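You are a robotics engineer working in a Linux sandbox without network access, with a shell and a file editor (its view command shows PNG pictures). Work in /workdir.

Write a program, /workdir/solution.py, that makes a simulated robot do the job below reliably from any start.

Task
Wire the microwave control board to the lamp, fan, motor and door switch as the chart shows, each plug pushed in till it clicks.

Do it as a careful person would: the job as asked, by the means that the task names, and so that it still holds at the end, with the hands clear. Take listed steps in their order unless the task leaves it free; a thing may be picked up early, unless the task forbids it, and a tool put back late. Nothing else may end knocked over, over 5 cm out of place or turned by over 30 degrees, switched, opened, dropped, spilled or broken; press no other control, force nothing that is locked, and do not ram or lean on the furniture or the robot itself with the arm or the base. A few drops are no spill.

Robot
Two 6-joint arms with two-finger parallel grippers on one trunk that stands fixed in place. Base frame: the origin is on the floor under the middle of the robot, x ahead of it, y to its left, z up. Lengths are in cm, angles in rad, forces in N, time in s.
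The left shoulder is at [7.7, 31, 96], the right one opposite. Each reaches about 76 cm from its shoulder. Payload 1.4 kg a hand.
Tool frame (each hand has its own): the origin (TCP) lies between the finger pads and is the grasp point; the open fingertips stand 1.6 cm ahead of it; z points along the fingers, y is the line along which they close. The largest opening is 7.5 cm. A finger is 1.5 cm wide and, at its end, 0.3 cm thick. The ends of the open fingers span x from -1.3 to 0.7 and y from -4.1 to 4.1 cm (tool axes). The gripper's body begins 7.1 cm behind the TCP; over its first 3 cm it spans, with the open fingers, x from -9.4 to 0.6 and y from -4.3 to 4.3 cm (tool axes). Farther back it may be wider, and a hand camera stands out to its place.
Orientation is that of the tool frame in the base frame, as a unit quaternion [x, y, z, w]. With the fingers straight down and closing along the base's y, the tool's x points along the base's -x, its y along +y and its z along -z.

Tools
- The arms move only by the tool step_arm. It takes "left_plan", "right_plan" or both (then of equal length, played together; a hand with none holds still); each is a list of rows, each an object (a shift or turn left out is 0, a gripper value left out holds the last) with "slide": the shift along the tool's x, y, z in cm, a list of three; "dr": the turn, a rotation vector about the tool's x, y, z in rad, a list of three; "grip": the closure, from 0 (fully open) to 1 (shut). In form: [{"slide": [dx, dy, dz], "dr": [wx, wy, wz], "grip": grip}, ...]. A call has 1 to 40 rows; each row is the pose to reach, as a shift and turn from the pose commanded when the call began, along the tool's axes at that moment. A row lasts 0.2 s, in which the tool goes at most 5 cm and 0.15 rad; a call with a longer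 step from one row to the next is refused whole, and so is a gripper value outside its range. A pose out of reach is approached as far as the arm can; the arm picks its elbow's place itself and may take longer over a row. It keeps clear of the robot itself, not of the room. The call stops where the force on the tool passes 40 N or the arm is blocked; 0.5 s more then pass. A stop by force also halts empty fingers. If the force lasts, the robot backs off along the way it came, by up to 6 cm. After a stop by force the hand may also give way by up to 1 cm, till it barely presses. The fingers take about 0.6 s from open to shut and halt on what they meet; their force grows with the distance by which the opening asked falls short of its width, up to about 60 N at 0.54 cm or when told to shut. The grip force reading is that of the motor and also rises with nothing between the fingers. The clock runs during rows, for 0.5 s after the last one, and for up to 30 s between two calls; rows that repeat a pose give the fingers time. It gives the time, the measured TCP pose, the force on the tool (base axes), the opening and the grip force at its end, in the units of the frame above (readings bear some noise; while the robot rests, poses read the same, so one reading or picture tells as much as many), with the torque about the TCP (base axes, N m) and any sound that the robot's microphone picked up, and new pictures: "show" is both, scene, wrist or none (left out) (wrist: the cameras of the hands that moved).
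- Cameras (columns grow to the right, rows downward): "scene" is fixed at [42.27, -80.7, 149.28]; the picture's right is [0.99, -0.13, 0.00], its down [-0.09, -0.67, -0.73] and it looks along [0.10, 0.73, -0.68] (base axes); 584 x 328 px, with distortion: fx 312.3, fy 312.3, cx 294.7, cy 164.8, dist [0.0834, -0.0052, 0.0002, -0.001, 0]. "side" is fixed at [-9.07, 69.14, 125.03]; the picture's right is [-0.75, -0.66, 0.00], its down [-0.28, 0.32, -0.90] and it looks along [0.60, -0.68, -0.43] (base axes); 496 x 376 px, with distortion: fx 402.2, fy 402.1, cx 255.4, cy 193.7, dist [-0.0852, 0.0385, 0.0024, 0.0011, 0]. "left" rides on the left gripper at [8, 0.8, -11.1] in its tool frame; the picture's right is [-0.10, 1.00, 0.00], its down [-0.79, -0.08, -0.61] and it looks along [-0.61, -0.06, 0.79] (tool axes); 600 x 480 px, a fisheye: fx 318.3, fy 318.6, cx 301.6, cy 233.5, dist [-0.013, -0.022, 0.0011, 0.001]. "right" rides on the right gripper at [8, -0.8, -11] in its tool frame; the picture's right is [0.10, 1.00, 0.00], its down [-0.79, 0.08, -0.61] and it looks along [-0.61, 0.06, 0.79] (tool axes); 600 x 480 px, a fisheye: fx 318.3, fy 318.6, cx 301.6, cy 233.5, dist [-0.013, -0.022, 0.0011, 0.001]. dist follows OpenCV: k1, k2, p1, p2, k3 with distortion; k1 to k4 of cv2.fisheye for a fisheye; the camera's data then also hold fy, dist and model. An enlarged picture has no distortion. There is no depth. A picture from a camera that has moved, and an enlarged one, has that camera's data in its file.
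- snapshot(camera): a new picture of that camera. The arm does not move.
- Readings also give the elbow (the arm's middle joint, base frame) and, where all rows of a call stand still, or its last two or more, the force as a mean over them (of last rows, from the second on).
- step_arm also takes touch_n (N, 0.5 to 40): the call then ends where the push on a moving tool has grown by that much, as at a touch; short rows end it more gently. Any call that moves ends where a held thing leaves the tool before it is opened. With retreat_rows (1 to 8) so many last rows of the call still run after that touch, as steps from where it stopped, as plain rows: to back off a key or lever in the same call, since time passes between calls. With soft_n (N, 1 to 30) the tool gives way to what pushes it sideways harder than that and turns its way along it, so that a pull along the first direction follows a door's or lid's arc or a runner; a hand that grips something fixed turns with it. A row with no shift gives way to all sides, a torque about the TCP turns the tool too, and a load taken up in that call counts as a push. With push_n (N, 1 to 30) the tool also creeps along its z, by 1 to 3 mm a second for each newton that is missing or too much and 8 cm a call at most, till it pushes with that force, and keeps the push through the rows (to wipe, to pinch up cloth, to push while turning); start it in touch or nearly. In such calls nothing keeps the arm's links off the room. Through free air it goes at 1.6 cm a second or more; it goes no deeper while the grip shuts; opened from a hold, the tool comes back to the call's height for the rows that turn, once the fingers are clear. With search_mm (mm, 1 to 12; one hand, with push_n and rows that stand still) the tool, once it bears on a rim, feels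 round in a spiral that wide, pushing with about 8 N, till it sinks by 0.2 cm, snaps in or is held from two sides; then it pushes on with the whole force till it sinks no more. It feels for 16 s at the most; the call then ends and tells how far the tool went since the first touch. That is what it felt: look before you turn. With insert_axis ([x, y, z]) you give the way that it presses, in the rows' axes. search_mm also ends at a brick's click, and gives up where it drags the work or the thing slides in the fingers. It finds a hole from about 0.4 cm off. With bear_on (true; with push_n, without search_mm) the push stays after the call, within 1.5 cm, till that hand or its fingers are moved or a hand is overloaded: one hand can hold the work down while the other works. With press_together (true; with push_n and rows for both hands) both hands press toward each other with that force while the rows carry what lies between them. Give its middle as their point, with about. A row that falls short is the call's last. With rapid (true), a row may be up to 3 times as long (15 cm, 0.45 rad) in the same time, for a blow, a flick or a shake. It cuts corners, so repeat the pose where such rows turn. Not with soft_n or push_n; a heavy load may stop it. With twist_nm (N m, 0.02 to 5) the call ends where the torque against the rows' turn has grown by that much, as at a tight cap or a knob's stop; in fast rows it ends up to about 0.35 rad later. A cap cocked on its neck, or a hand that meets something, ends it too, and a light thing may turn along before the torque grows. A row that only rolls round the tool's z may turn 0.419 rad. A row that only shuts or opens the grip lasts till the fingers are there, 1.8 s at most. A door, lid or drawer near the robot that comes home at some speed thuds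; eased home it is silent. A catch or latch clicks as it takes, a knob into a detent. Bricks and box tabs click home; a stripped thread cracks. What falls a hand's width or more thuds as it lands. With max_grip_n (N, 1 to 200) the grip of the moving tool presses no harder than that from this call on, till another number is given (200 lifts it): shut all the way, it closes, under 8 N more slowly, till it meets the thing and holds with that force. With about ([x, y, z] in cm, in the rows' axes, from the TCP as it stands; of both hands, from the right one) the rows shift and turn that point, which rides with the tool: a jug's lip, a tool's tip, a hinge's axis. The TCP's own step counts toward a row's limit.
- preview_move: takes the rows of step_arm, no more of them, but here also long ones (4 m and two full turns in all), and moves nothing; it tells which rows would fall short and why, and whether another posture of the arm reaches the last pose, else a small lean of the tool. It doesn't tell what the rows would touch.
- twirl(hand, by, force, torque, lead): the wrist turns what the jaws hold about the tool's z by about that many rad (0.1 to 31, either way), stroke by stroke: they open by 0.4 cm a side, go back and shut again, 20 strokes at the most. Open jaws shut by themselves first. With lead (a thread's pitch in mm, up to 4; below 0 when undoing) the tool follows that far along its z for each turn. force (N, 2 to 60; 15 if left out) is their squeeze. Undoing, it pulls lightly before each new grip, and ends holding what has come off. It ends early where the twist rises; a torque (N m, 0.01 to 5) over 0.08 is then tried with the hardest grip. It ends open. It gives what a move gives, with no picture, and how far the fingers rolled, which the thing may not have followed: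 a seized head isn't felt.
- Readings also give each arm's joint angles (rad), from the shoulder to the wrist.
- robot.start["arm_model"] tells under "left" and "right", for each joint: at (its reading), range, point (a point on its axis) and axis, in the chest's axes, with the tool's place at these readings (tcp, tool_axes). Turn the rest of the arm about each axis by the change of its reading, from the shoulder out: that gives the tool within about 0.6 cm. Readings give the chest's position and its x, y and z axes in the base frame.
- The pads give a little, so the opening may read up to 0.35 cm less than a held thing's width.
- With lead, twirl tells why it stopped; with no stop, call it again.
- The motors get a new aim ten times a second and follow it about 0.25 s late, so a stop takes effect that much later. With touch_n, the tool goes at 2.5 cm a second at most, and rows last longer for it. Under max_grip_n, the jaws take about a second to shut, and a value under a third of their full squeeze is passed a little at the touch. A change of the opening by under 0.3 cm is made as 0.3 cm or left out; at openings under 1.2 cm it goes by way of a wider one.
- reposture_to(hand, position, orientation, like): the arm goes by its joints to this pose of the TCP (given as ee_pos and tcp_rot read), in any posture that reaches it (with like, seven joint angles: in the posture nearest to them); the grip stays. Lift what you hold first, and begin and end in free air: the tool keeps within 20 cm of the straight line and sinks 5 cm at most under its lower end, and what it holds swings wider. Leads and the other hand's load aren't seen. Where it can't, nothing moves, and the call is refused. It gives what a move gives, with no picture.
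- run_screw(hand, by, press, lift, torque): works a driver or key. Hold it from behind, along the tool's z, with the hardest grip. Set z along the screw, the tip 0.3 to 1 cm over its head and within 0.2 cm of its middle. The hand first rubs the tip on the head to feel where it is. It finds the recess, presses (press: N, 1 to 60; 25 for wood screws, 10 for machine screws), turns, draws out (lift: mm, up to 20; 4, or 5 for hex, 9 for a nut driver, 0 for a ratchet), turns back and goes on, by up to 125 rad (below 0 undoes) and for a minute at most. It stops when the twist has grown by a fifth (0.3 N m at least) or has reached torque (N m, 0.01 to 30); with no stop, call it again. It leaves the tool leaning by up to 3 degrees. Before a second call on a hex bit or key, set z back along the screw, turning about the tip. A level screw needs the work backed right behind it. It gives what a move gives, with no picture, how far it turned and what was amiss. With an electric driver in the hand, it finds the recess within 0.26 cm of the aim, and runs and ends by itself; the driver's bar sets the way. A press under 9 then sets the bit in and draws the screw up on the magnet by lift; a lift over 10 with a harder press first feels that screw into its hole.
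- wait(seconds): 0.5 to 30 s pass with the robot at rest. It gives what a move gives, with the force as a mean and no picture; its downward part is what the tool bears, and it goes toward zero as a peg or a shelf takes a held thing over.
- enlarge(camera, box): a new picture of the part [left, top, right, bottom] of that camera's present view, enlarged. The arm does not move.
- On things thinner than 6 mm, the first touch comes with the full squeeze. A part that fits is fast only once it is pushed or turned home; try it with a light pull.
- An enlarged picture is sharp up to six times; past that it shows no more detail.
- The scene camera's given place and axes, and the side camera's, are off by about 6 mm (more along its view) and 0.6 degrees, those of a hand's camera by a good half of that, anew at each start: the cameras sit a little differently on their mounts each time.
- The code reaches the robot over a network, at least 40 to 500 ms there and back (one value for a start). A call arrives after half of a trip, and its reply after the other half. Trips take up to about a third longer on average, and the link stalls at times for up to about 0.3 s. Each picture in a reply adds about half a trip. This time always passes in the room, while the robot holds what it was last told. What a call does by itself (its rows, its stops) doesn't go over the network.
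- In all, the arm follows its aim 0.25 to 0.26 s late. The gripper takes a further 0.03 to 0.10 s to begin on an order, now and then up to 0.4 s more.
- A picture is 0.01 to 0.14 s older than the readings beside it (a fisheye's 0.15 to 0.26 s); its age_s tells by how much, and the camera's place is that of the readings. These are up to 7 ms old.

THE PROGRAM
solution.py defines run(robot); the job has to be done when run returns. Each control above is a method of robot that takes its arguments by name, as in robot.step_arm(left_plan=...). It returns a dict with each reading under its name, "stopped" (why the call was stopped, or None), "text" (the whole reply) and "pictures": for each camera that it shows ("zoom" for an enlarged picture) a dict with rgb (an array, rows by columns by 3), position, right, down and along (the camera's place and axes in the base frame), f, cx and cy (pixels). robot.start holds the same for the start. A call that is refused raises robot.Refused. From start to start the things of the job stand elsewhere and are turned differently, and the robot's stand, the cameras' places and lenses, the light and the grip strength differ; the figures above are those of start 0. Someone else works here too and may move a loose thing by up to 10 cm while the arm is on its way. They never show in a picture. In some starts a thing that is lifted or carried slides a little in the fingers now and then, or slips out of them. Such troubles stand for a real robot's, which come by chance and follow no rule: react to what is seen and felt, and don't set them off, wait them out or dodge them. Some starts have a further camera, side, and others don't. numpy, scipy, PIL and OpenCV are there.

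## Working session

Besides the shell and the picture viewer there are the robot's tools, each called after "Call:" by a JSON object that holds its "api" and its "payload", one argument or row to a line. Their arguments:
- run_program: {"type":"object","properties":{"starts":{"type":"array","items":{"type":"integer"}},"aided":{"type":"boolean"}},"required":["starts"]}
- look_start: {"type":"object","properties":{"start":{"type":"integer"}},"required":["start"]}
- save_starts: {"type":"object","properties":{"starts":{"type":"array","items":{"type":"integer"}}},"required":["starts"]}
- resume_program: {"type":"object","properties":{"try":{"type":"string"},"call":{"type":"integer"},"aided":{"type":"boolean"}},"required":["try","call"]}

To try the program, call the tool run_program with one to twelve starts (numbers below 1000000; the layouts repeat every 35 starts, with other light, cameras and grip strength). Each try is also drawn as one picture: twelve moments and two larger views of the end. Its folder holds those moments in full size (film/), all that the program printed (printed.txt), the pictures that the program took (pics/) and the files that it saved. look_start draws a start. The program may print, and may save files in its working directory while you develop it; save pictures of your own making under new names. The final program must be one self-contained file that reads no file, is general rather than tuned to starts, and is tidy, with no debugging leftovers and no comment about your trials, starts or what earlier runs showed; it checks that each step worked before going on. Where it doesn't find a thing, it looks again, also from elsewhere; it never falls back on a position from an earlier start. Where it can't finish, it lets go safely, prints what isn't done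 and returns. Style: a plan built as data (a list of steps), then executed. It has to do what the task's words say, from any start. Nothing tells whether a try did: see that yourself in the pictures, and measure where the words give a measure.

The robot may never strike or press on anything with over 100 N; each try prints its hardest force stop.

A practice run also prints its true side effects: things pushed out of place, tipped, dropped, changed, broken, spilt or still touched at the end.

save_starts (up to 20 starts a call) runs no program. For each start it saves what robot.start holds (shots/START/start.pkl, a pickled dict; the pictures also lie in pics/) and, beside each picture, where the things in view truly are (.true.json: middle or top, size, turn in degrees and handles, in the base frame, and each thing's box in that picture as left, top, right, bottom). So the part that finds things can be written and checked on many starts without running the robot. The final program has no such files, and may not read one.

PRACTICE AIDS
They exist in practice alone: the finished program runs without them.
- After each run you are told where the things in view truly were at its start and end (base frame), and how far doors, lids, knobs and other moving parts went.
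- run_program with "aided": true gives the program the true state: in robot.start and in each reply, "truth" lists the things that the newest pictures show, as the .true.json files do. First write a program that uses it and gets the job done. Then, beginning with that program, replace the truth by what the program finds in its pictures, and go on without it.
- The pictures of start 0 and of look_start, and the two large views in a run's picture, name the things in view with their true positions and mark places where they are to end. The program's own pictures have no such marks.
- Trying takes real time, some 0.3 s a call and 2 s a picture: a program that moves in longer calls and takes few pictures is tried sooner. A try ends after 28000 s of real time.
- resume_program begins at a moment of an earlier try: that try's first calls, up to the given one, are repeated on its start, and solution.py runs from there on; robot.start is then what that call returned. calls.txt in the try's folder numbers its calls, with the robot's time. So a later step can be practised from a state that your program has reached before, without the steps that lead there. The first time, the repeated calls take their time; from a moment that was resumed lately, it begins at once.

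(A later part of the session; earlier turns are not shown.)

```bash
cd /workdir && sed -n 255,480p src/c_job.py
```

```text
        plug = self.mouth(socket) @ shift(HOME - 0.2)
        T, merit = self.see_plug(view, plug, 0.03, (0.3, 0.3, 0.3, 0.01, 0.01, 0.01))
        depth, aside, _ = apply(inv(self.mouth(socket)), on_plane(hand.camera, unit(T[:3, 3]), TABLE + HOLE))
        dbg(view, [(RIG_CLOSE, inv(hand.camera) @ self.rig), (PLUGS[self.colour], T)], 'seat', self.hidden) #D
        log('  socket', socket, round(depth, 2), round(aside, 2), 'painted', round(painted, 2), 'merit', round(merit, 2), round(self.rig_merit, 2), truth(self, socket)) #D
        return depth if merit > 0.35 and abs(aside) < 0.3 and depth < HOME + 0.35 else np.nan


# ---------------------------------------------------------------- handling

# Places for a hand on its own side, as (x, y, z, yaw, pitch).
PARK = (28, 45, 97, 0, 0)
RIG_LOOKOUTS = ((40, 12, 93, 0, 0.45), (42, 4, 98, 0, 0.35), (38, 20, 97, -0.3, 0.4), (36, 8, 90, 0, 0.5))
OVERVIEW = (37, 34, 105, 0, 0.28)
LOOKOUTS = ((44, 34, 97, 0, 0.35), (36, 24, 95, 0, 0), (50, 44, 95, 0.1, 0.5), (38, 4, 95, 0, 0.1),
            (52, 24, 95, -0.1, 0.3), (36, 48, 95, 0, 0))

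PITCHES = (0.44, 0.52, 0.6, 0.68)                  # forward tilts of the fingers, the best first
GRIPS = [(pitch, back) for back in (False, True) for pitch in (*PITCHES, 0.15)]
LOW, HIGH = TABLE + 2.8, TABLE + 6.3               # a plug is carried over loose plugs, or over those that are in
GAPE = 3.2                                         # the opening with which the fingers come down round a plug
FLAT = 1.3                                         # the opening reads more on a plug's width, less on its height
SWING = 0.29                                       # the turn that takes an end of the rig off a lead
PULSES = (25, 28, 31, 31, 34, 34, 37, 40)          # N

# Places for a plug against its other end in the socket, as (ahead, outward, yaw outward).
BOWS = ((-4, 19, 0.7), (-3, 24, 0.8), (-9, 13, 0), (2, 20, 0.35), (-12, 16, 1.3), (-10, 8, -0.35))


def hold(pitch, back=False):
    """The tool's pose in the frame of a plug, with the fingertips on the ribs of its body; if back, turned about."""
    return shift(-0.85, 0, -0.3) @ turn(z=np.pi * back) @ turn(y=-pitch) @ DOWN @ shift(-0.65, 0, -1.6)


def seat(plug):
    """The frame in which to grip a plug: level, or tilted with it as far as the fingers can follow."""
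    roll = (np.arctan2(plug[2, 1], plug[2, 2]) + np.pi / 2) % np.pi - np.pi / 2
    roll -= np.pi / 2 * np.sign(roll) * on_side(plug)
    slope = np.clip(-np.arcsin(plug[2, 0]), -0.2, 0.5)
    return upright(plug) @ turn(y=slope * (abs(slope) > 0.1)) @ turn(x=roll * (abs(roll) > 0.1))


def on_side(plug):
    return abs(plug[2, 1]) > 1.2 * abs(plug[2, 2])


def pinch(pitch):
    """The tool's pose in the frame of a stretch of lead, with the fingertips on the bench."""
    return shift(0.85, 0, 0.1) @ hold(pitch)


def rollover(sense):
    """A plug's poses, against its place, on an arc down from behind and one side that rolls it over."""
    arc = [shift(-4 * np.cos(a), 8 * sense * (1 - np.sin(a)), 0.8 + 8 * np.cos(a)) @ turn(x=sense * min(a, 1.08))
           for a in (0, 0.5, 1, np.pi / 2)]
    return [shift(-4, 8 * sense, 12) @ turn(y=0.4), *arc]


def leash(span, height):
    """How far along the bench a lead of that span reaches from that height."""
    return np.sqrt(max(span ** 2 - height ** 2, 4))


def trailed(plug, way, span):
    """The track of a plug on the bench while its lead is drawn along a way at that span from it."""
    track = []
    for *top, z in way:
        plug = top + unit(plug - top) * min(norm(plug - top), leash(span, z - TABLE))
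        track.append((*plug, LYING))
    return np.array(track)


def off_rig(rig, points):
    """How far points lie outside the rig at that pose."""
    return RIG.distance(apply(inv(rig), points))


def other_side(side):
    return "right" if side == "left" else "left"


def hand_balls(sign):
    """The fingers, the room between them, the gripper's body and the camera as balls (x, y, z, radius) in the tool frame."""
    finger = ((0.25, 0.15, 1.2, 0.4), (0, 0.3, 0, 0.6), (-1, 0.3, 0, 0.5), (-0.3, 0.7, -2.5, 1.1), (-3, 0.7, -2.5, 1),
              (-1, 1.2, -5, 1.7), (-5, 1.2, -5, 1.7), (-1, 1, -9, 2.4), (-7, 1, -9, 2.4))
    return np.array([(x, side * (GAPE / 2 + y), z, r) for side in (-1, 1) for x, y, z, r in finger]
                    + [(0.25, 0, 1.2, 0.4), (-0.5, 0, -1, 1.2), (-2.5, 0, -2.5, 1.2), (8.8, 0.9 * sign, -12.1, 2.3),
                       (5, 0, -12.1, 1), (0, 0, -15, 4.5), (0, 0, -22, 4.5)])


class Wiring(Bench):
    """The steps of the job."""

    def __init__(self, robot):
        super().__init__(robot)
        self.faults = (Trouble, robot.Refused, ValueError, IndexError, cv2.error)
        self.found = {}                            # on which side each harness lay, and how hard it is to get at
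        self.taken, self.laid = [], []             # where the plug in work was taken from and put down so far
        self.setbacks = 0                          # how many steps have failed in a row
        self.tried, self.clicked = set(), set()    # the sockets that a plug was set on, and those where it clicked
        self.done, self.checked = set(), set()     # those in order when last seen, and since anything was touched

    def use(self, hand):
        if self.hand not in (None, hand):
            self.park()
        self.hand = hand

    def go(self, x, y, z, yaw, pitch):
        """Take the open hand to a place on its own side, well above the bench."""
        hand = self.hand
        rise = [shift(z=86 - hand.pose[2, 3]) @ hand.pose] if hand.pose[2, 3] < 83 else []
        hand.move(*rise, facing(x, y * hand.sign, z, yaw * hand.sign, pitch), stride=4.0, width=OPEN, free=True)

    def park(self):
        self.go(*PARK)

    def prepare(self, side):
        """Calibrate a hand's camera on its fingertips and its readings on the rig."""
        self.use(self.hands[side])
        for y in (14, 24, 6):
            self.go(34, y, 85, 0, 0)
            self.hand.look()
            if self.hand.calibrate():
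                break
        self.seek_rig()

    def seek_rig(self):
        for lookout in RIG_LOOKOUTS:
            self.go(*lookout)
            if self.see_rig():
                return
        raise Trouble(f"the {self.hand.side} hand doesn't find the rig")

    def overlook(self, side):
        """Look over the bench on that side. Gives the harnesses that lie loose there."""
        self.use(self.hands[side])
        if self.rig is None:
            self.seek_rig()
        self.go(*OVERVIEW)
        self.see_bench()
        return [colour for colour in COLOURS
                if colour not in self.filled.values() and (self.spots[colour][:1, 1] * self.hand.sign > 0).any()]

    def remoteness(self, colour, spot):
        """How far a loose harness's farther plug lies behind a pose and beside it, taken together."""
        return np.abs(apply(inv(spot), self.ends(colour))[:, :2]).sum(axis=1).max()

    def handy(self, colour):
        """Whether the hand at work could take both plugs of a loose harness as they lie."""
        x, y, _ = self.ends(colour).mean(axis=0) - self.loose_lead(colour).mean(axis=0)
        plugs = [level(*spot, np.arctan2(y, x)) for spot in self.ends(colour)]
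        return all(any(self.suits(self.hand, plug @ hold(pitch), plug) for pitch in PITCHES[:3]) for plug in plugs)

    def untangle(self, side):
        """Lay the harnesses on that side clear of each other and of the rig. If the rig stands on one, it is swung
        off for so long."""
        here, home, moved = self.overlook(side), self.rig, []
        pinned = any(self.pinned(colour) for colour in here)
        try:
            if pinned:
                self.turn_rig(side, heading(home) + self.hand.sign * SWING)
                here = self.overlook(side)
            while len(moved) < 4:
                queue = [self.uppermost(here, 1.2 if moved else 2.2), *(c for c in here if pinned and self.lies_in(c, home))]
                self.colour = next((colour for colour in queue if colour and moved.count(colour) < 2 + pinned), None)
                if self.colour is None:
                    break
                moved.append(self.colour)
                self.attempt(self.hoist, home, 10)
                here = self.overlook(side)
        finally:
            corner = home @ shift(FACE, self.hand.sign * END)
            for colour in here:
                self.found[colour] = (side, self.remoteness(colour, corner) + 50 * self.lies_in(colour, home))
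            log('  found', self.found, pinned) #D
            if pinned:
                self.turn_rig(side, heading(home))

    def bring(self, colour, socket, side):
        """Draw a harness near that lies on the rig, out of the way or far from its first socket."""
        self.colour = colour
        for farthest in (40, 45, 50):
            if colour not in self.overlook(side):
                return
            far = self.remoteness(colour, self.mouth(socket)) > farthest
            log('  remote', colour, round(self.remoteness(colour, self.mouth(socket)), 1), self.lies_in(colour, self.rig), self.handy(colour)) #D
            if self.draped(colour):
                self.attempt(self.unhook)
            elif far or self.lies_in(colour, self.rig) or not self.handy(colour):
                self.attempt(self.hoist, self.rig, 4)
            else:
                return

    def turn_rig(self, side, yaw):
        """Swing that end of the rig till it is seen to have that heading."""
        self.use(self.hands[side])
        for _ in range(4):
            self.attempt(self.swing, yaw)
            self.seek_rig()
            if abs(heading(self.rig) - yaw) < 0.06:
                return
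        raise Trouble("the rig can't be swung")

    # -------- choosing

    def suits(self, hand, tool, own=None):
        """Whether the hand reaches this pose and there keeps off the rig and the plugs, but for those by its own."""
        balls = hand_balls(hand.sign)
        centres, radii = apply(tool, balls[:, :3]), balls[:, 3]
        plugs = [spot for spots in self.spots.values() for spot in spots if own is None or norm(spot - own[:3, 3]) > 4]
        room = cdist(np.r_[self.tails(), np.reshape(plugs, (-1, 3))], centres) - radii
        return (room > 0.7).all() and (off_rig(self.rig, centres) > radii + 0.4).all() and hand.reaches(tool)

    def servers(self, socket):
        """The hands and pitches with which a plug can be put into that socket, the best first."""
        hands = sorted(self.hands.values(), key=lambda hand: -hand.sign * self.mouth(socket)[1, 3])
        servers = [(hand, pitch) for pitch in PITCHES for hand in hands
                   if hand.reaches(self.mouth(socket) @ shift(1) @ hold(pitch))]
        if not servers:
            raise Trouble("the socket is out of reach")
        return servers

    def crosses(self, plug, socket):
        """Whether this plug of a loose harness would pass its twin on the way to the socket. That loops the lead,
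        which tends to tip the twin over."""
        twins = [end for end in self.ends(self.colour) if norm(end - plug[:3, 3]) > 2 and not self.anchors()]
```

```bash
cd /workdir && sed -n 480,690p src/c_job.py; cat src/d_plan.py
```

```text
        twins = [end for end in self.ends(self.colour) if norm(end - plug[:3, 3]) > 2 and not self.anchors()]
        return any(apply(inv(upright(plug)), twin)[1] * apply(inv(self.mouth(socket)), twin)[1] < 0 for twin in twins)

    def ways_on(self, plugs, socket):
        """The ways to go on, as (cost, step, plug, hand, grip): plug it in, move it first (by its upper half, where
        the fingers would catch more), draw it by its lead or lay the whole harness afresh."""
        ways, servers = [] if self.anchors() else [(2.3, "hoist", plugs[0], None, None)], self.servers(socket)
        for plug in plugs:
            far = apart(plug, self.mouth(socket)) / 200 + 2 * self.crosses(plug, socket) / (1 + len(self.taken))
            crowded, covered = self.crowding(plug)
            if crowded or covered or far > 0.5: log('  crowded', flat(plug), crowded, covered, round(far, 2)) #D
            ways.append((2.4 + far, "drag", plug, None, None))
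            for hand, grip in product(self.hands.values(), GRIPS):
                if self.suits(hand, seat(plug) @ hold(*grip), plug):
                    cost = 0.44 + 0.07 * GRIPS.index(grip) + far + 1.5 * covered - hand.sign * plug[1, 3] / 1000
                    ways.append((cost + 1 + 0.2 * crowded, "lift" if crowded else "move", plug, hand, grip))
                    if not on_side(plug) and not grip[1] and (hand, grip[0]) in servers:
                        ways.append((cost + 0.8 * crowded, "insert", plug, hand, grip))
        return ways

    def pinch_for(self, stretches, wanted, plan):
        """Choose where to pinch the lead, about that far along it from a plug, clear of other leads and in the
        camera's view, so that the plan finds a way from there. Gives the stretch, the tool's pose in its frame and
        that way."""
        options = [(abs(along - wanted) + 8 * abs(yaw) + 3 * back + 8 * pitch - 4 * min(room, 2.2) + 30 * (room < 1.3)
                    - 0.2 * abs(stretch[1, 3]) - min(gap(stretch[:3, 3], self.tails()), 8),
                    back, stretch, turn(z=yaw + np.pi * back) @ pinch(pitch), along)
                   for stretch, along, room in stretches if 3 < along < 26 and room > 0.8
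                   for yaw in np.arange(-0.9, 1, 0.3) for back in (0, 1) for pitch in (0.15, 0.3, *PITCHES)]
        refused = []
        for _, back, stretch, grasp, along in sorted(options, key=lambda option: option[0]):
            hand = self.hands["left" if stretch[1, 3] > 0 else "right"]
            camera = inv(shift(z=1.2) @ stretch @ grasp @ hand.mount)
            sight = apply(camera @ stretch, block(both(1), both(1.5), both(0)))
            if (refused.count(back) < 3 and not RIG.covers(camera @ self.rig, sight).any()
                    and self.suits(hand, shift(z=0.4) @ stretch @ grasp)):
                self.use(hand)
                try:
                    return stretch, grasp, plan(stretch, grasp, along)
                except Trouble:
                    refused.append(back)
        raise Trouble("there is no free place to draw it to" if refused else "the lead is out of reach")

    def detour(self, place, socket):
        """How unfit a place is for the plug. It is best on the way and pointed at the rig. With its other end in, the
        lead's shape decides how it lies: it goes out on the side where it is, in a new bow each time it has tipped."""
        for anchor in self.anchors():
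            back, tipped = inv(anchor), sum(map(on_side, self.taken))
            side = np.sign((back @ self.taken[-1])[1, 3])
            x, y, yaw = BOWS[tipped % len(BOWS)] * np.array([1, side, side])
            return 2 * apart(back @ place, shift(x, y, -HOLE)) + 18 * abs(heading(back @ place) - yaw)
        return 1.3 * apart(place, self.taken[-1]) + apart(place, self.mouth(socket)) + 12 * abs(heading(inv(self.rig) @ place))

    def free_place(self, socket, tail, landings, final=True):
        """A clear and new place on the bench for the plug, with room for that much lead behind it, and the tool's poses
        there, by one of the landings (lists of poses against the place). From a final place it can be put into the
        socket, if possible also after it has swung a little."""
        others, servers, anchors, options = self.other_leads(), self.servers(socket), self.anchors(), []
        for x, y, yaw in product(np.arange(36, 62, 2.0), np.arange(-50, 51, 2.0), (0, -0.35, 0.35, -0.8, 0.8, -1.3, 1.3)):
            place = level(x, y, LYING, heading(self.rig) + yaw)
            line = apply(place, np.outer(np.linspace(2, -tail, 6), (1, 0, 0)))
            room = off_rig(self.rig, line).min()
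            if line[-1, 0] > 33 and room > 3.5 and all(apart(place, anchor) < 25 for anchor in anchors):
                again = sum(max(0, 6 - apart(place, old) - 6 * abs(heading(place) - heading(old))) for old in self.laid)
                cost = (self.detour(place, socket) + 60 / (0.5 + min(gap(line[:4], others), 7)) + 2 * max(0, 7 - room)
                        + 3 * again)
                options += [(cost + 25 * i + 15 * j, place, [place @ tool for tool in landing], swings)
                            for i, landing in enumerate(landings)
                            for j, swings in enumerate([(-0.3, 0.3), (0,)] if final else [()])]
        for _, place, tools, swings in sorted(options, key=lambda option: option[0]):
            if (all(apart(tool, anchor) < LEAD - tail - 6 for tool in tools for anchor in anchors)
                    and all(self.suits(self.hand, tool, self.taken[-1]) for tool in tools[::-1])
                    and any(all(self.suits(hand, place @ shift(1.5) @ turn(z=swing) @ hold(pitch), self.taken[-1])
                                for swing in swings) for hand, pitch in servers[:3])):
                self.laid.append(place)
                log('  place', flat(place), swings, round(_, 1), [flat(inv(a) @ place) for a in anchors]) #D
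                return place, tools
        raise Trouble("there is no free place for the plug")

    def clear_way(self, stretch, grasp, lift, rig):
        """Poses that take a harness by a pinched stretch up to that height, out past the rig's end and down at a clear
        place, straight or from behind. Its plugs trail after it. They are to keep off the other leads and the rig at
        that pose, but to end near the rig and to point forward."""
        hand, others, plugs, span = self.hand, self.other_leads(), self.ends(self.colour).mean(axis=0)[:2], LEAD / 2 - 1.3
        trail = plugs - stretch[:2, 3]
        top = np.r_[plugs - unit(trail) * min(norm(trail), leash(span, lift)), TABLE + lift]
        out = top + rig[:3, 1] * hand.sign * max(0, END + 5 - apply(inv(rig), top)[1] * hand.sign)
        options = []
        for x, y, bow in product(np.arange(34, 63, 2.0), np.arange(20, 59, 2.0) * hand.sign, (0, 8, 14)):
            run = (bow, 0) if bow else (out[:2] - (x, y)) * min(1, lift / norm(out[:2] - (x, y)))
            stops = np.array([top, out, (x + run[0], y + run[1], TABLE + lift), (x, y, TABLE + 0.8)])
            track = trailed(plugs, np.concatenate(np.linspace(stops[:-1], stops[1:], 6, axis=1)), span)
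            ahead, reach = track[-1] - stops[-1], (stops[-1] - hand.points[0]) * (1, 1, 0)
            swing = (np.arctan2(ahead[1], ahead[0]) - np.arctan2(trail[1], trail[0]) + np.pi) % (2 * np.pi) - np.pi
            line = np.linspace(stops[-1], track[-1] + 2 * unit(ahead), 12)
            gaps = cdist(line, others).min(axis=1, initial=9)
            passing = min(gap(track[norm(track - track[0], axis=1) > 3], others), off_rig(self.rig, track).min())
            outside = (apply(inv(rig), line)[:, 1] * hand.sign).min()
            needs = ((gaps.min(), 7, 6), (gaps.mean(), 9, 12), (passing, 4.5, 10), (off_rig(rig, line).min(), 7, 10),
                     (outside, END + 8, 3), (norm(ahead), span, 5), (46, norm(reach), 1.5))
            cost = (0.6 * norm(track[-1] - rig[:3, 3]) + 8 * np.arctan2(ahead[1], ahead[0]) ** 2 + 0.3 * bow
                    + sum(weight * max(0, least - has) for has, least, weight in needs))
            across = unit(np.cross(reach, (0, 0, 1)))
            options += [(cost + 12 * (1 - follow) * abs(swing) + 20 * lean, stops, follow * swing, lean * across)
                        for follow, lean in product((1, 0.5, 0), (0, 0.25, 0.5))]
        for _, stops, swing, tilt in sorted(options, key=lambda option: option[0]):
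            way = [pose(rot(lean * tilt), stop) @ turn(z=heading(stretch) + share * swing)
                   for stop, share, lean in zip(stops, (0, 0.2, 0.8, 1), (0, 0.5, 1, norm(stops[-1] - hand.points[0]) > 50))]
            if all(self.suits(hand, T @ grasp) for T in way[:1:-1]):
                log('  clear', flat(way[-2]), flat(way[-1]), round(_), round(norm(tilt), 2)) #D
                return way
        raise Trouble("there is no free place for the harness")

    # -------- moving plugs

    def survey(self, side):
        """Look for the harness's loose plugs from one place after another, first where one was last put down, but
        after a setback from elsewhere. If none is found, end where most of its lead shows."""
        tour, seen = [(name, lookout) for name in (side, other_side(side)) for lookout in LOOKOUTS], []
        if self.laid:
            x, y, _ = self.laid[-1][:3, 3]
            tour.insert(0, (self.hand.side, (min(x - 6, 46), max(y * self.hand.sign, 2), 93, 0, 0.15)))
        tour = tour[self.setbacks % 5:] + tour[:self.setbacks % 5]
        for name, lookout in tour:
            self.use(self.hands[name])
            self.go(*lookout)
            self.see_bench()
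            plugs = self.see_plugs()
            if plugs:
                return plugs
            seen.append(len(self.leads[self.colour]))
        name, lookout = tour[np.argmax(seen)]
        self.use(self.hands[name])
        self.go(*lookout)
        self.see_bench()
        return []

    def pick(self, plug, grip, shallow=False):
        """Come down on a plug by sight and close the fingers on it; if shallow, on its upper half only."""
        hand, frame, grasp = self.hand, seat(plug), shift(z=0.35 * shallow) @ hold(*grip)
        self.pitch = grip[0] #D
        hand.move(frame @ shift(z=9) @ grasp, width=GAPE - 0.7 * (shallow or abs(frame[2, 1]) > 0.3), free=True)
        for up, sway in ((4, 0.1), (1.2, 0.05), (0, 0.04), (0, 0.04), (0, 0.04)):
            hand.settle(frame @ shift(z=up) @ grasp, 0.3 if up else 0.12)
            view = hand.zoom(around(plug, 0.2 + 0.4 * up))
            T, merit = self.see_plug(view, plug, sway, (1, 1, 1, 0.05, 0.05, 0.1))
            for spot in thick_spots(view, hand.camera, self.colour, plug[2, 3]) if merit < 0.6 else ():
                if norm(spot - plug[:3, 3]) < 3.5:
                    yaws = heading(plug) + np.array([-0.2, 0, 0.2])
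                    found = find_plug(view, hand.camera, self.colour, spot, hand.hidden, yaws)
                    T, merit = max((T, merit), found, key=lambda item: item[1])
            if merit < 0.7: dbg(view, [(PLUGS[self.colour], T)], 'plug', hand.hidden) #D
            if merit < 0.45:
                raise Trouble("the plug isn't where it was")
            hand.learn(T, plug[2, 3], 0)
            plug = hand.camera @ T
            swing = norm(rotvec(frame[:3, :3].T @ seat(plug)[:3, :3]))
            frame = seat(plug) if swing < 0.6 else upright(plug) @ inv(upright(frame)) @ frame
            miss = grasp @ inv(hand.pose) @ frame
            log('  down', up, flat(plug), tilt(plug), 'miss', show(miss), round(merit, 2), hand.nudges) #D
            if not up and (np.abs(miss[:3, 3]) < (0.25, 0.4, 0.17)).all():
                break
        if norm(miss[:3, 3]) > 0.8:
            raise Trouble("the hand doesn't get down to the plug")
        hand.grip(0)
        self.skin = 0
        slope = np.arcsin(frame[:3, 2] @ plug[:3, 0])
        dip = rotvec(miss[:3, :3])[1] - slope * (abs(slope) > 0.1)
        self.held = inv(grasp) @ shift(miss[0, 3], 0, miss[2, 3]) @ turn(y=dip)
        log('  gripped', hand.width) #D
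        if not 1.0 < hand.width < 1.65:
            raise Trouble("the fingers didn't close on the plug")

    def way_round(self, start, end):
        """Poses on the bench that lead from the start closely round the rig's corners to the end."""
        ends = apply(inv(self.rig), [start[:3, 3], end[:3, 3]])[:, :2]
        out = 26.5 * np.sign(max(ends[:, 1], key=abs))
        front, back = (FACE - 4, out), (9, out)

        def cost(corners):
            points = np.array([ends[0], *corners, ends[1]])
            x, y = np.linspace(points[:-1], points[1:], 30).T
            inside = np.min([x - front[0], back[0] - x, abs(out) - np.abs(y)], axis=0).clip(0)
            return norm(np.diff(points, axis=0), axis=1) @ (1 + 20 * inside.mean(axis=1))

        corners = [self.rig @ shift(*corner) for corner in min([(), (front,), (back,), (back, front)], key=cost)]
        return [level(*T[:2, 3], LYING, heading(T)) for T in (start, *corners, end)]

    def carry(self, goal):
        """Take the held plug round the rig to over a pose. It goes low, which keeps the harness flat, unless there
        are plugs to pass. With its other end in, it goes high, so that the lead sweeps nothing along."""
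        hand = self.hand
        start, *way = self.way_round(hand.pose @ self.held, goal)
        ends = sorted(apply(inv(self.rig), [start[:3, 3], goal[:3, 3]])[:, 1])
        second = bool(self.anchors())
        height = HIGH if second or any(ends[0] - 5 < SOCKETS[k] < ends[1] + 5 for k in self.filled) else LOW
        rising = blend(start, way[0], 0.3 if second or len(way) == 1 else 0.6)
        stops = [(start, LOW), *((T, height + 4 * second) for T in (rising, *way)), (goal, max(height, goal[2, 3] + 0.8))]
        hand.move(*(shift(z=z - T[2, 3]) @ T @ inv(self.held) for T, z in stops))

    def let_go(self):
        hand = self.hand
        self.checked.clear()
        hand.relax()
        hand.grip(min(max(2.6, hand.width + 1.2), OPEN))
        self.held = None
        hand.move(hand.pose @ shift(z=-2), shift(z=4) @ hand.pose @ shift(z=-2), stride=1.5)

    def lay(self, socket):
        """Put the held plug down at a better place, going forward so that its lead comes to lie behind it. One that
        lay on its side is swung down in an arc, to either side by turns, which rolls it over with its lead."""


# ---------------------------------------------------------------- the plan

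# Each harness on the chart, with the socket of its part and its socket on the board.
CHART = dict(yellow=(0, 3), blue=(1, 4), red=(6, 2), green=(7, 5))
SURVEY = [(name, dict(side=side)) for side in ("right", "left") for name in ("prepare", "untangle")]


def wiring_plan(job):
    """The steps that wire the board and then go over the sockets, again if anything had to be touched. The side whose
    hand has the longer way goes first, while the bench in front of the rig is free, and on each side the nearer harness."""
    first = "right" if job.rig[1, 3] > 0 else "left"
    found = {colour: job.found.get(colour, ("left" if CHART[colour][0] < 4 else "right", 99)) for colour in CHART}
    steps = []
    for colour in sorted(CHART, key=lambda colour: (found[colour][0] != first, found[colour][1])):
        plugs = [dict(colour=colour, socket=socket, side=found[colour][0]) for socket in CHART[colour]]
        steps += [("bring", plugs[0]), ("connect", plugs[0]), ("connect", plugs[1])]
    connections = [step for step in steps if step[0] == "connect"]
    return steps + 3 * sorted(connections, key=lambda step: step[1]["socket"], reverse=first == "left")


def execute(job, steps):
    for name, arguments in steps:
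        try:
            getattr(job, name)(**arguments)
        except job.faults as fault:
            print(f"step failed ({name}): {fault}")


def run(robot):
    job = Wiring(robot)
    execute(job, SURVEY)
    if job.rig is not None:
        execute(job, wiring_plan(job))
    execute(job, [("park", {})])
    missing = [f"the {colour} plug in socket {socket + 1} from the left"
               for colour, sockets in CHART.items() for socket in sockets if socket not in job.done]
    print("not done: " + ", ".join(missing) if missing else "done: all eight plugs are home")
```

```bash
cd /workdir && cat src/b_hand.py; cat dbg.py
```

```text
# ---------------------------------------------------------------- the arms

JOINTS = [0, 1, 3, 4, 5, 6]                                    # the six joints among the seven readings
SLACK = np.array([5.5, 20, 11, 12, 9, 8]) / 1000               # how far friction lets each joint trail its aim
STIFFNESS = np.array([80, 75, 75, 15, 12.5, 15]) * 100.0       # N cm per rad
WEIGHTS = np.array([1, 1, 1, 20, 20, 20.0])                    # how a miss in turn counts against one in place
DOWN = turn(y=np.pi)                                           # fingers down, closing along y
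OPEN = 7.5


class Trouble(Exception):
    """A step did not work out."""


def facing(x, y, z, yaw=0.0, pitch=0.0):
    """A tool pose with the fingers down, tilted forward by pitch and turned by yaw."""
    return level(x, y, z, yaw) @ turn(y=-pitch) @ DOWN


class Arm:
    """One arm, led by its joints so that their friction and give can be allowed for."""

    def __init__(self, robot, side):
        self.robot, self.side, self.sign = robot, side, 1 if side == "left" else -1
        model, chest = robot.start["arm_model"][side], np.array([0, 0, robot.start["chest position"][2]])
        self.zero, self.limits = np.array(model["at"])[JOINTS], np.array(model["range"])[JOINTS]
        self.points, self.axes = np.array(model["point"])[JOINTS] + chest, unit(np.array(model["axis"])[JOINTS])
        self.tool = pose(Rotation.from_matrix(np.array(model["tool_axes"]).T).as_matrix(), model["tcp"] + chest)
        self.tilt, self.rise = np.zeros(3), 0.0                # how the hand truly lies against its readings
        self.aim, self.clicks = self.zero.copy(), 0
        self.read(robot.start)

    def read(self, reply):
        self.reply = reply
        self.clicks += bool(re.search(r"heard:.*(snap|click)", reply["text"]))
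        self.width = reply[self.side + "_width"]
        self.force = np.array(reply.get(self.side + "_mean force", reply[self.side + "_contact_force"]))
        q = np.array(reply[self.side + "_joint angles"])[JOINTS]
        T, J = self.forward(q)
        self.reading = pose(T[:3, :3], reply[self.side + "_ee_pos"])
        self.q = q + self.joint_step(J, self.reading, T, 3.0)
        return reply

    def forward(self, q):
        """The tool's pose at these joint angles, and its Jacobian."""
        R, t, axes, points = np.eye(3), np.zeros(3), [], []
        for axis, point, Ri in zip(self.axes, self.points, rot(self.axes * (q - self.zero)[:, None])):
            axes.append(R @ axis)
            points.append(R @ point + t)
            R, t = R @ Ri, t + R @ (point - Ri @ point)
        T = pose(R, t) @ self.tool
        return T, np.vstack([np.cross(axes, T[:3, 3] - points).T, np.transpose(axes)])

    @staticmethod
    def joint_step(J, goal, T, damping):
        miss, J = np.r_[goal[:3, 3] - T[:3, 3], rotvec(goal[:3, :3] @ T[:3, :3].T)] * WEIGHTS, J * WEIGHTS[:, None]
        return np.linalg.solve(J.T @ J + damping * np.eye(6), J.T @ miss)

    def corrected(self, T, way=1):
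        """The true pose for a reading (way 1), or the reading for a true pose (way -1)."""
        azimuth = np.arctan2(T[1, 3] - self.points[0, 1], T[0, 3] - self.points[0, 0])
        return pose(rot(rot([0, 0, azimuth]) @ self.tilt * way) @ T[:3, :3], T[:3, 3] + [0, 0, self.rise * way])

    @property
    def pose(self):
        return self.corrected(self.reading)

    def solve(self, T, q=None, margin=0.03, bend=0.55):
        """The joint angles that come nearest to a tool pose, that far inside the joints' ranges and with the elbow
        that much bent, and by how much they miss it."""
        goal = self.corrected(T, -1)
        if q is None:
            azimuth = np.arctan2(T[1, 3] - self.points[0, 1], T[0, 3] - self.points[0, 0])
            roll = (azimuth - np.arctan2(-T[0, 1], T[1, 1]) + np.pi) % (2 * np.pi) - np.pi
            q = np.array([azimuth, 0.7, 1.3, 0.8, np.pi / 2, roll])
        low, high = self.limits[:, 0] + margin, self.limits[:, 1] - margin
        low[2] = bend
        for _ in range(20):
            q = np.clip(q, low, high)
            now, J = self.forward(q)
            step = self.joint_step(J, goal, now, 0.2)
            step = self.joint_step(J * ~((q <= low) & (step < 0) | (q >= high) & (step > 0)), goal, now, 0.2)
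            if np.abs(step).max() < 1e-5:
                break
            q = q + step * min(1.0, 0.4 / np.abs(step).max())
        return np.clip(q, low, high), norm(untwist(inv(now) @ goal) * WEIGHTS)

    def reaches(self, T):
        """Whether the arm takes that pose with ease."""
        return norm(T[:3, 3] - self.points[0]) < 76 and self.solve(T, margin=0.1, bend=0.85)[1] < 0.05

    def nearest(self, T, q):
        """The joint angles for a pose, or for one close to it where it is just out of reach."""
        q, miss = self.solve(T, q)
        if miss > 8:
            raise Trouble(f"the {self.side} arm can't reach there")
        return q

    def play(self, aims, width=None):
        """Send joint aims as rows, cut to the rows' limits, with the fingers going to that opening. Gives why the
        arm was stopped, if it was."""
        rows, grip = [], {} if width is None else dict(grip=1 - width / OPEN)
        for aim in aims:
            last = rows[-1] if rows else self.aim
            step = untwist(inv(self.forward(last)[0]) @ self.forward(aim)[0])
            count = int(max(norm(step[:3]) / 4.5, norm(step[3:]) / 0.135)) + 1
            rows += [last + (aim - last) * (i + 1) / count for i in range(count)]
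        for first in range(0, len(rows), 40):
            origin, part = inv(self.forward(self.aim)[0]), rows[first:first + 40]
            steps = [untwist(origin @ self.forward(aim)[0]).tolist() for aim in part]
            plan = [dict(slide=s[:3], dr=s[3:], **grip) for s in steps]
            stopped = self.read(self.robot.step_arm(**{self.side + "_plan": plan}))["stopped"]
            self.aim = part[-1]
            if stopped:
                self.anchor()
                return stopped
        return None

    def anchor(self):
        """Aim the motors afresh at where the arm is. Rows count from their aim, which a stop or a detour changes."""
        self.aim, T = self.q.copy(), self.forward(self.q)[0]
        self.read(self.robot.reposture_to(hand=self.side, position=T[:3, 3].tolist(), like=np.insert(self.q, 2, 0).tolist(),
                                          orientation=Rotation.from_matrix(T[:3, :3]).as_quat().tolist()))

    def route(self, goals, stride=3.0):
        """The joint angles along straight ways through the goals."""
        way, last = [self.q], self.pose
        for goal in goals:
            step = untwist(inv(last) @ goal)
            count = int(max(norm(step[:3]) / stride, norm(step[3:]) / (0.04 * stride))) + 1
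            for i in range(count):
                way.append(self.nearest(blend(last, goal, (i + 1) / count), way[-1]))
            last = goal
        return way

    def follow(self, way, width=None):
        """Go along joint angles, with each aim ahead by its joint's slack, easing into the last one."""
        way = [*way[:-1], *(way[-1] + (way[-2] - way[-1]) * share for share in (0.4, 0.1, 0))]
        aims, lead, last = [], self.aim - self.q, way[0]
        for q in way[1:]:
            moving = np.abs(q - last) > 0.0012
            lead, last = np.where(moving, SLACK * np.sign(q - last), lead), np.where(moving, q, last)
            aims.append(q + lead)
        return self.play(aims + aims[-1:] * 2, width)

    def move(self, *goals, stride=3.0, width=None, free=False):
        """Go straight through the goals. A move through free air also shows whether the aims are still known."""
        way = self.route(goals, stride)
        stopped = self.follow(way, width)
        if stopped:
            raise Trouble(f"the {self.side} arm {stopped}")
        if free and (np.abs(self.q - way[-1]) > 0.012 + SLACK).any():
            log('  resync', (1000 * (self.q - way[-1])).round()) #D
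            self.anchor()

    def settle(self, goal, within=0.07, loose=(0, 0, 0), tries=5):
        """Go to a pose and nudge the joints until the readings agree with it, less so along the loose direction.
        Shoulder and elbow move in jerks, so the last bit is left to the other joints."""
        self.move(goal, stride=1.5)
        weigh = np.diag([1, 1, 1, 2.0, 2.0, 2.0])
        weigh[:3, :3] -= 0.7 * np.outer(loose, loose)
        for _ in range(tries):
            now, J = self.pose, weigh @ self.forward(self.q)[1]
            miss = weigh @ np.r_[goal[:3, 3] - now[:3, 3], rotvec(goal[:3, :3] @ now[:3, :3].T)]
            if norm(miss) < within:
                break
            for used in ([0, 3, 4, 5], [0, 1, 3, 4, 5], [0, 1, 2, 3, 4, 5]):
                step = np.zeros(6)
                step[used] = np.linalg.solve(J[:, used].T @ J[:, used] + 0.05 * np.eye(len(used)), J[:, used].T @ miss)
                if norm(miss - J @ step) < 0.8 * within:
                    break
            way, lead = np.sign(step), self.aim - self.q
            lead = way * np.maximum(0.7 * SLACK + np.abs(step), way * lead + np.minimum(np.abs(step), 0.004))
            self.play([np.where(np.abs(step) * norm(J, axis=0) > 0.25 * within, self.q + lead, self.aim)])
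        self.nudges = _ #D

    def push(self, q, forces):
        """Aim so far off the joint angles q that the soft joints press with each of these forces in turn."""
        leads = np.array(forces) @ self.forward(q)[1][:3] / STIFFNESS
        self.play(q + leads + 0.8 * np.clip(1.5 * leads, -SLACK, SLACK))

    def haul(self, goals):
        """Take a heavy load through the goals, aiming as far beyond each as the soft joints fall short of it, and let
        it down at the last."""
        lead = np.zeros(3)
        for goal in goals[:-1]:
            for _ in range(5):
                if self.play(np.linspace(self.aim, self.nearest(shift(*lead) @ goal, self.aim), 5)[1:]):
                    raise Trouble("the load doesn't follow")
                miss = goal[:3, 3] - self.pose[:3, 3]
                log('  haul', lead, show(inv(goal) @ self.pose)[3:], miss, self.force, self.width) #D
                lead = np.clip(lead + 0.9 * miss, -5, 5)
                if norm(miss) < 0.8:
                    break
        self.play(np.linspace(self.aim, self.nearest(goals[-1], self.aim), 9)[1:])

    def relax(self):
        """Ease off whatever force the arm exerts."""
        self.play(np.linspace(self.aim, self.q, 4)[1:])

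    def grip(self, width):
        self.play([self.aim] * 3, width)


class Hand(Arm):
    """An arm with its camera."""

    def __init__(self, robot, side):
        super().__init__(robot, side)
        self.view = View(robot.start["pictures"][side])
        self.mount = inv(self.reading) @ self.view.given

    @property
    def camera(self):
        return self.pose @ self.mount

    @property
    def hidden(self):
        return behind_gripper(self.mount, self.width)

    def look(self):
        self.view = View(self.robot.snapshot(camera=self.side)["pictures"][self.side])
        return self.view

    def zoom(self, points, least=100):
        """An enlarged picture that holds these points (base frame)."""
        uv = self.view.project(apply(inv(self.camera), points))
        half = min(max(least, *np.ptp(uv, axis=0)) / 2, 200)
        middle = np.clip((uv.min(axis=0) + uv.max(axis=0)) / 2, half, self.view.size - half)
        box = np.r_[middle - half, middle + half].round().astype(int).tolist()
        return View(self.robot.enlarge(camera=self.side, box=box)["pictures"]["zoom"], self.view.grey)

    def learn(self, T, height, tilt=1.0):
        """Correct the readings by a thing at T in the camera that is known to lie level at that height."""
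        azimuth = np.arctan2(self.reading[1, 3] - self.points[0, 1], self.reading[0, 3] - self.points[0, 0])
        self.tilt = self.tilt + tilt * rot([0, 0, -azimuth]) @ np.cross((self.camera @ T)[:3, 2], [0, 0, 1])
        self.rise += height - (self.camera @ T)[2, 3]
        return upright(self.camera @ T)

    def calibrate(self):
        """Find where the camera truly sits on the hand from the two open fingertips, seen against the bench."""
        tips = np.array([[0.62, side * (self.width / 2 + 0.13), 1.6] for side in (-1, 1)])
        view = self.zoom(apply(self.pose, np.r_[tips + [0, -0.8, 0], tips + [0, 0.8, 0]]))
        rays = []
        for u, v in view.project(apply(inv(self.mount), tips)).astype(int):
            top, left = max(v - 55, 0), max(u - 45, 0)
            patch = view.tone[top:v + 55, left:u + 45]
            low, high = np.percentile(patch[..., 0], (3, 60))
            dark = (patch[..., 0] < (low + high) / 2) & (norm(patch[..., 1:], axis=2) < 0.25)
            _, labels, stats, _ = cv2.connectedComponentsWithStats(dark.astype(np.uint8))
            if high - low < 0.15 or len(stats) < 2:
                return False
            rows, columns = np.nonzero(labels == 1 + stats[1:, cv2.CC_STAT_AREA].argmax())
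            rays.append(view.ray([left + columns[rows <= rows.min() + 4].mean(), top + rows.min()]))
        rays = np.array(rays) @ self.mount[:3, :3].T
        across = [np.eye(3) - np.outer(ray, ray) for ray in rays]
        eye = np.linalg.solve(sum(across), sum(A @ tip for A, tip in zip(across, tips)))
        log(self.side, 'mount', self.mount[:3, 3], eye) #D
        if norm(eye - self.mount[:3, 3]) > 1.3:
            return False
        self.mount[:3, 3] = eye
        return True


# ================= debug harness
import pickle, time, os, builtins, traceback
np.set_printoptions(suppress=True, precision=2, linewidth=200, legacy='1.25')
LOG = open('log.txt', 'w'); CALLS = [0]; ROBOT = [None]
def log(*a): LOG.write(f'{CALLS[0]:4d} ' + ' '.join(map(str, a)) + '\n'); LOG.flush()
TROUBLES = [0, 20]; MAXCALLS = [1400]
class Abort(Exception): pass
def print(*a):
    if str(a[0]).startswith(("done", "not done")): return builtins.print(*a)
    log('!!', *a); TROUBLES[0] += 1
    if TROUBLES[0] > TROUBLES[1]: raise Abort
def show(T): return np.r_[T[:3, 3], np.degrees(rotvec(T[:3, :3])).round(1)]
def flat(T): return np.r_[T[:2, 3], np.degrees(heading(T)).round(1)]
def tilt(T): return np.degrees([(np.arctan2(T[2, 1], T[2, 2]) + np.pi / 2) % np.pi - np.pi / 2, -np.arcsin(T[2, 0])]).round()
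def heard(r): return ' '.join(l for l in r['text'].splitlines() if l.startswith('heard'))
def dbg(view, items, tag, hidden=None):
    im = view.rgb[:, :, ::-1].copy()
    for k, (model, T) in enumerate(items):
        for u in view.project(apply(T, model.outline(T, hidden if k == 0 else None, view)[0])):
            cv2.circle(im, tuple(np.round(u).astype(int)), 1, (255, 0, 255) if k == 0 else (255, 255, 0), -1)
    cv2.imwrite(f'd{CALLS[0]:03d}_{tag}.jpg', im)
def truth(job, socket):
    t = ROBOT[0].last.get('truth')
    if not t: return ''
    t = t['things'] if isinstance(t, dict) else t
    rig = [e for e in t if 'rig' in e['name']]
    if not rig: return ''
    R = level(*rig[0]['centre'][:2], 74, np.radians(rig[0]['yaw'] + 90))
    pl = [apply(inv(R), e['centre']) - [FACE - TIP, SOCKETS[socket], HOLE] for e in t if e['name'] == job.colour + ' harness plug']
    return f"TRUE {min(pl, key=norm) if pl else ''}"
class Spy:
    time = 0
    def __init__(s, robot): s.robot, s.start, s.Refused, s.last = robot, robot.start, robot.Refused, robot.start
    def __getattr__(s, name):
        def call(**kw):
            if CALLS[0] > MAXCALLS[0] or os.path.exists('/workdir/STOP'): raise Abort
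            s.last = r = getattr(s.robot, name)(**kw); CALLS[0] += 1; s.time = r.get('time_s', s.time)
            if r.get('stopped') or (heard(r) and 'snap' not in heard(r)): log('** ', name, r.get('stopped'), heard(r))
            if name in ('snapshot', 'enlarge') and JOB[0] is not None:
                j = JOB[0]; h = j.hand
                SHOTS[CALLS[0]] = dict(side=h.side, camera=h.camera, mount=h.mount.copy(), width=h.width, rig=j.rig, held=j.held, filled=dict(j.filled), colour=j.colour, grey=getattr(h, 'view', None) and h.view.grey)
            return r
        return call
JOB = [None]; SHOTS = {}
def save(job, tag):
    robot = job.hands['left'].robot
    state = {k: v for k, v in job.__dict__.items() if k not in ('hands', 'hand', 'robot', 'faults')}
    hands = {s: {k: v for k, v in h.__dict__.items() if k not in ('robot', 'reply', 'view')} for s, h in job.hands.items()}
    pickle.dump((state, hands, job.hand and job.hand.side), open(f'state_{CALLS[0]:03d}_{tag}.pkl', 'wb'))
def restore(robot, path):
    state, hands, side = pickle.load(open(path, 'rb'))
    job = Wiring.__new__(Wiring); job.__dict__.update(state); job.hands = {}
    for s, d in hands.items():
        h = job.hands[s] = Hand.__new__(Hand); h.__dict__.update(d); h.robot = robot
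    job.hand = job.hands.get(side); job.robot = robot; job.faults = (Trouble, robot.Refused, ValueError, IndexError); JOB[0] = job
    for h in job.hands.values(): h.look()
    return job
_connect, _init = Wiring.connect, Wiring.__init__
def connect(self, *a, **k):
    log('==== connect', a or k, round(ROBOT[0].time), 'cpu', round(time.process_time()), time.strftime('%H:%M:%S')); save(self, 'connect')
    try: return _connect(self, *a, **k)
    finally: pickle.dump(SHOTS, open('shots.pkl', 'wb'))
def init(self, robot): _init(self, robot); JOB[0] = self
Wiring.connect, Wiring.__init__ = connect, init
_run = run
def run(robot):
    ROBOT[0] = Spy(robot)
    try: (globals().get('experiment') or _run)(ROBOT[0])
    except Abort: builtins.print('aborted')
    except Exception: log(traceback.format_exc()); raise
    finally:
        pickle.dump(SHOTS, open('shots.pkl', 'wb'))
        log('END', JOB[0] and JOB[0].filled, round(ROBOT[0].time), 'cpu', round(time.process_time()), time.strftime('%H:%M:%S'))
        builtins.print('in', JOB[0] and len(JOB[0].filled), 'calls', CALLS[0], 'troubles', TROUBLES[0])
```

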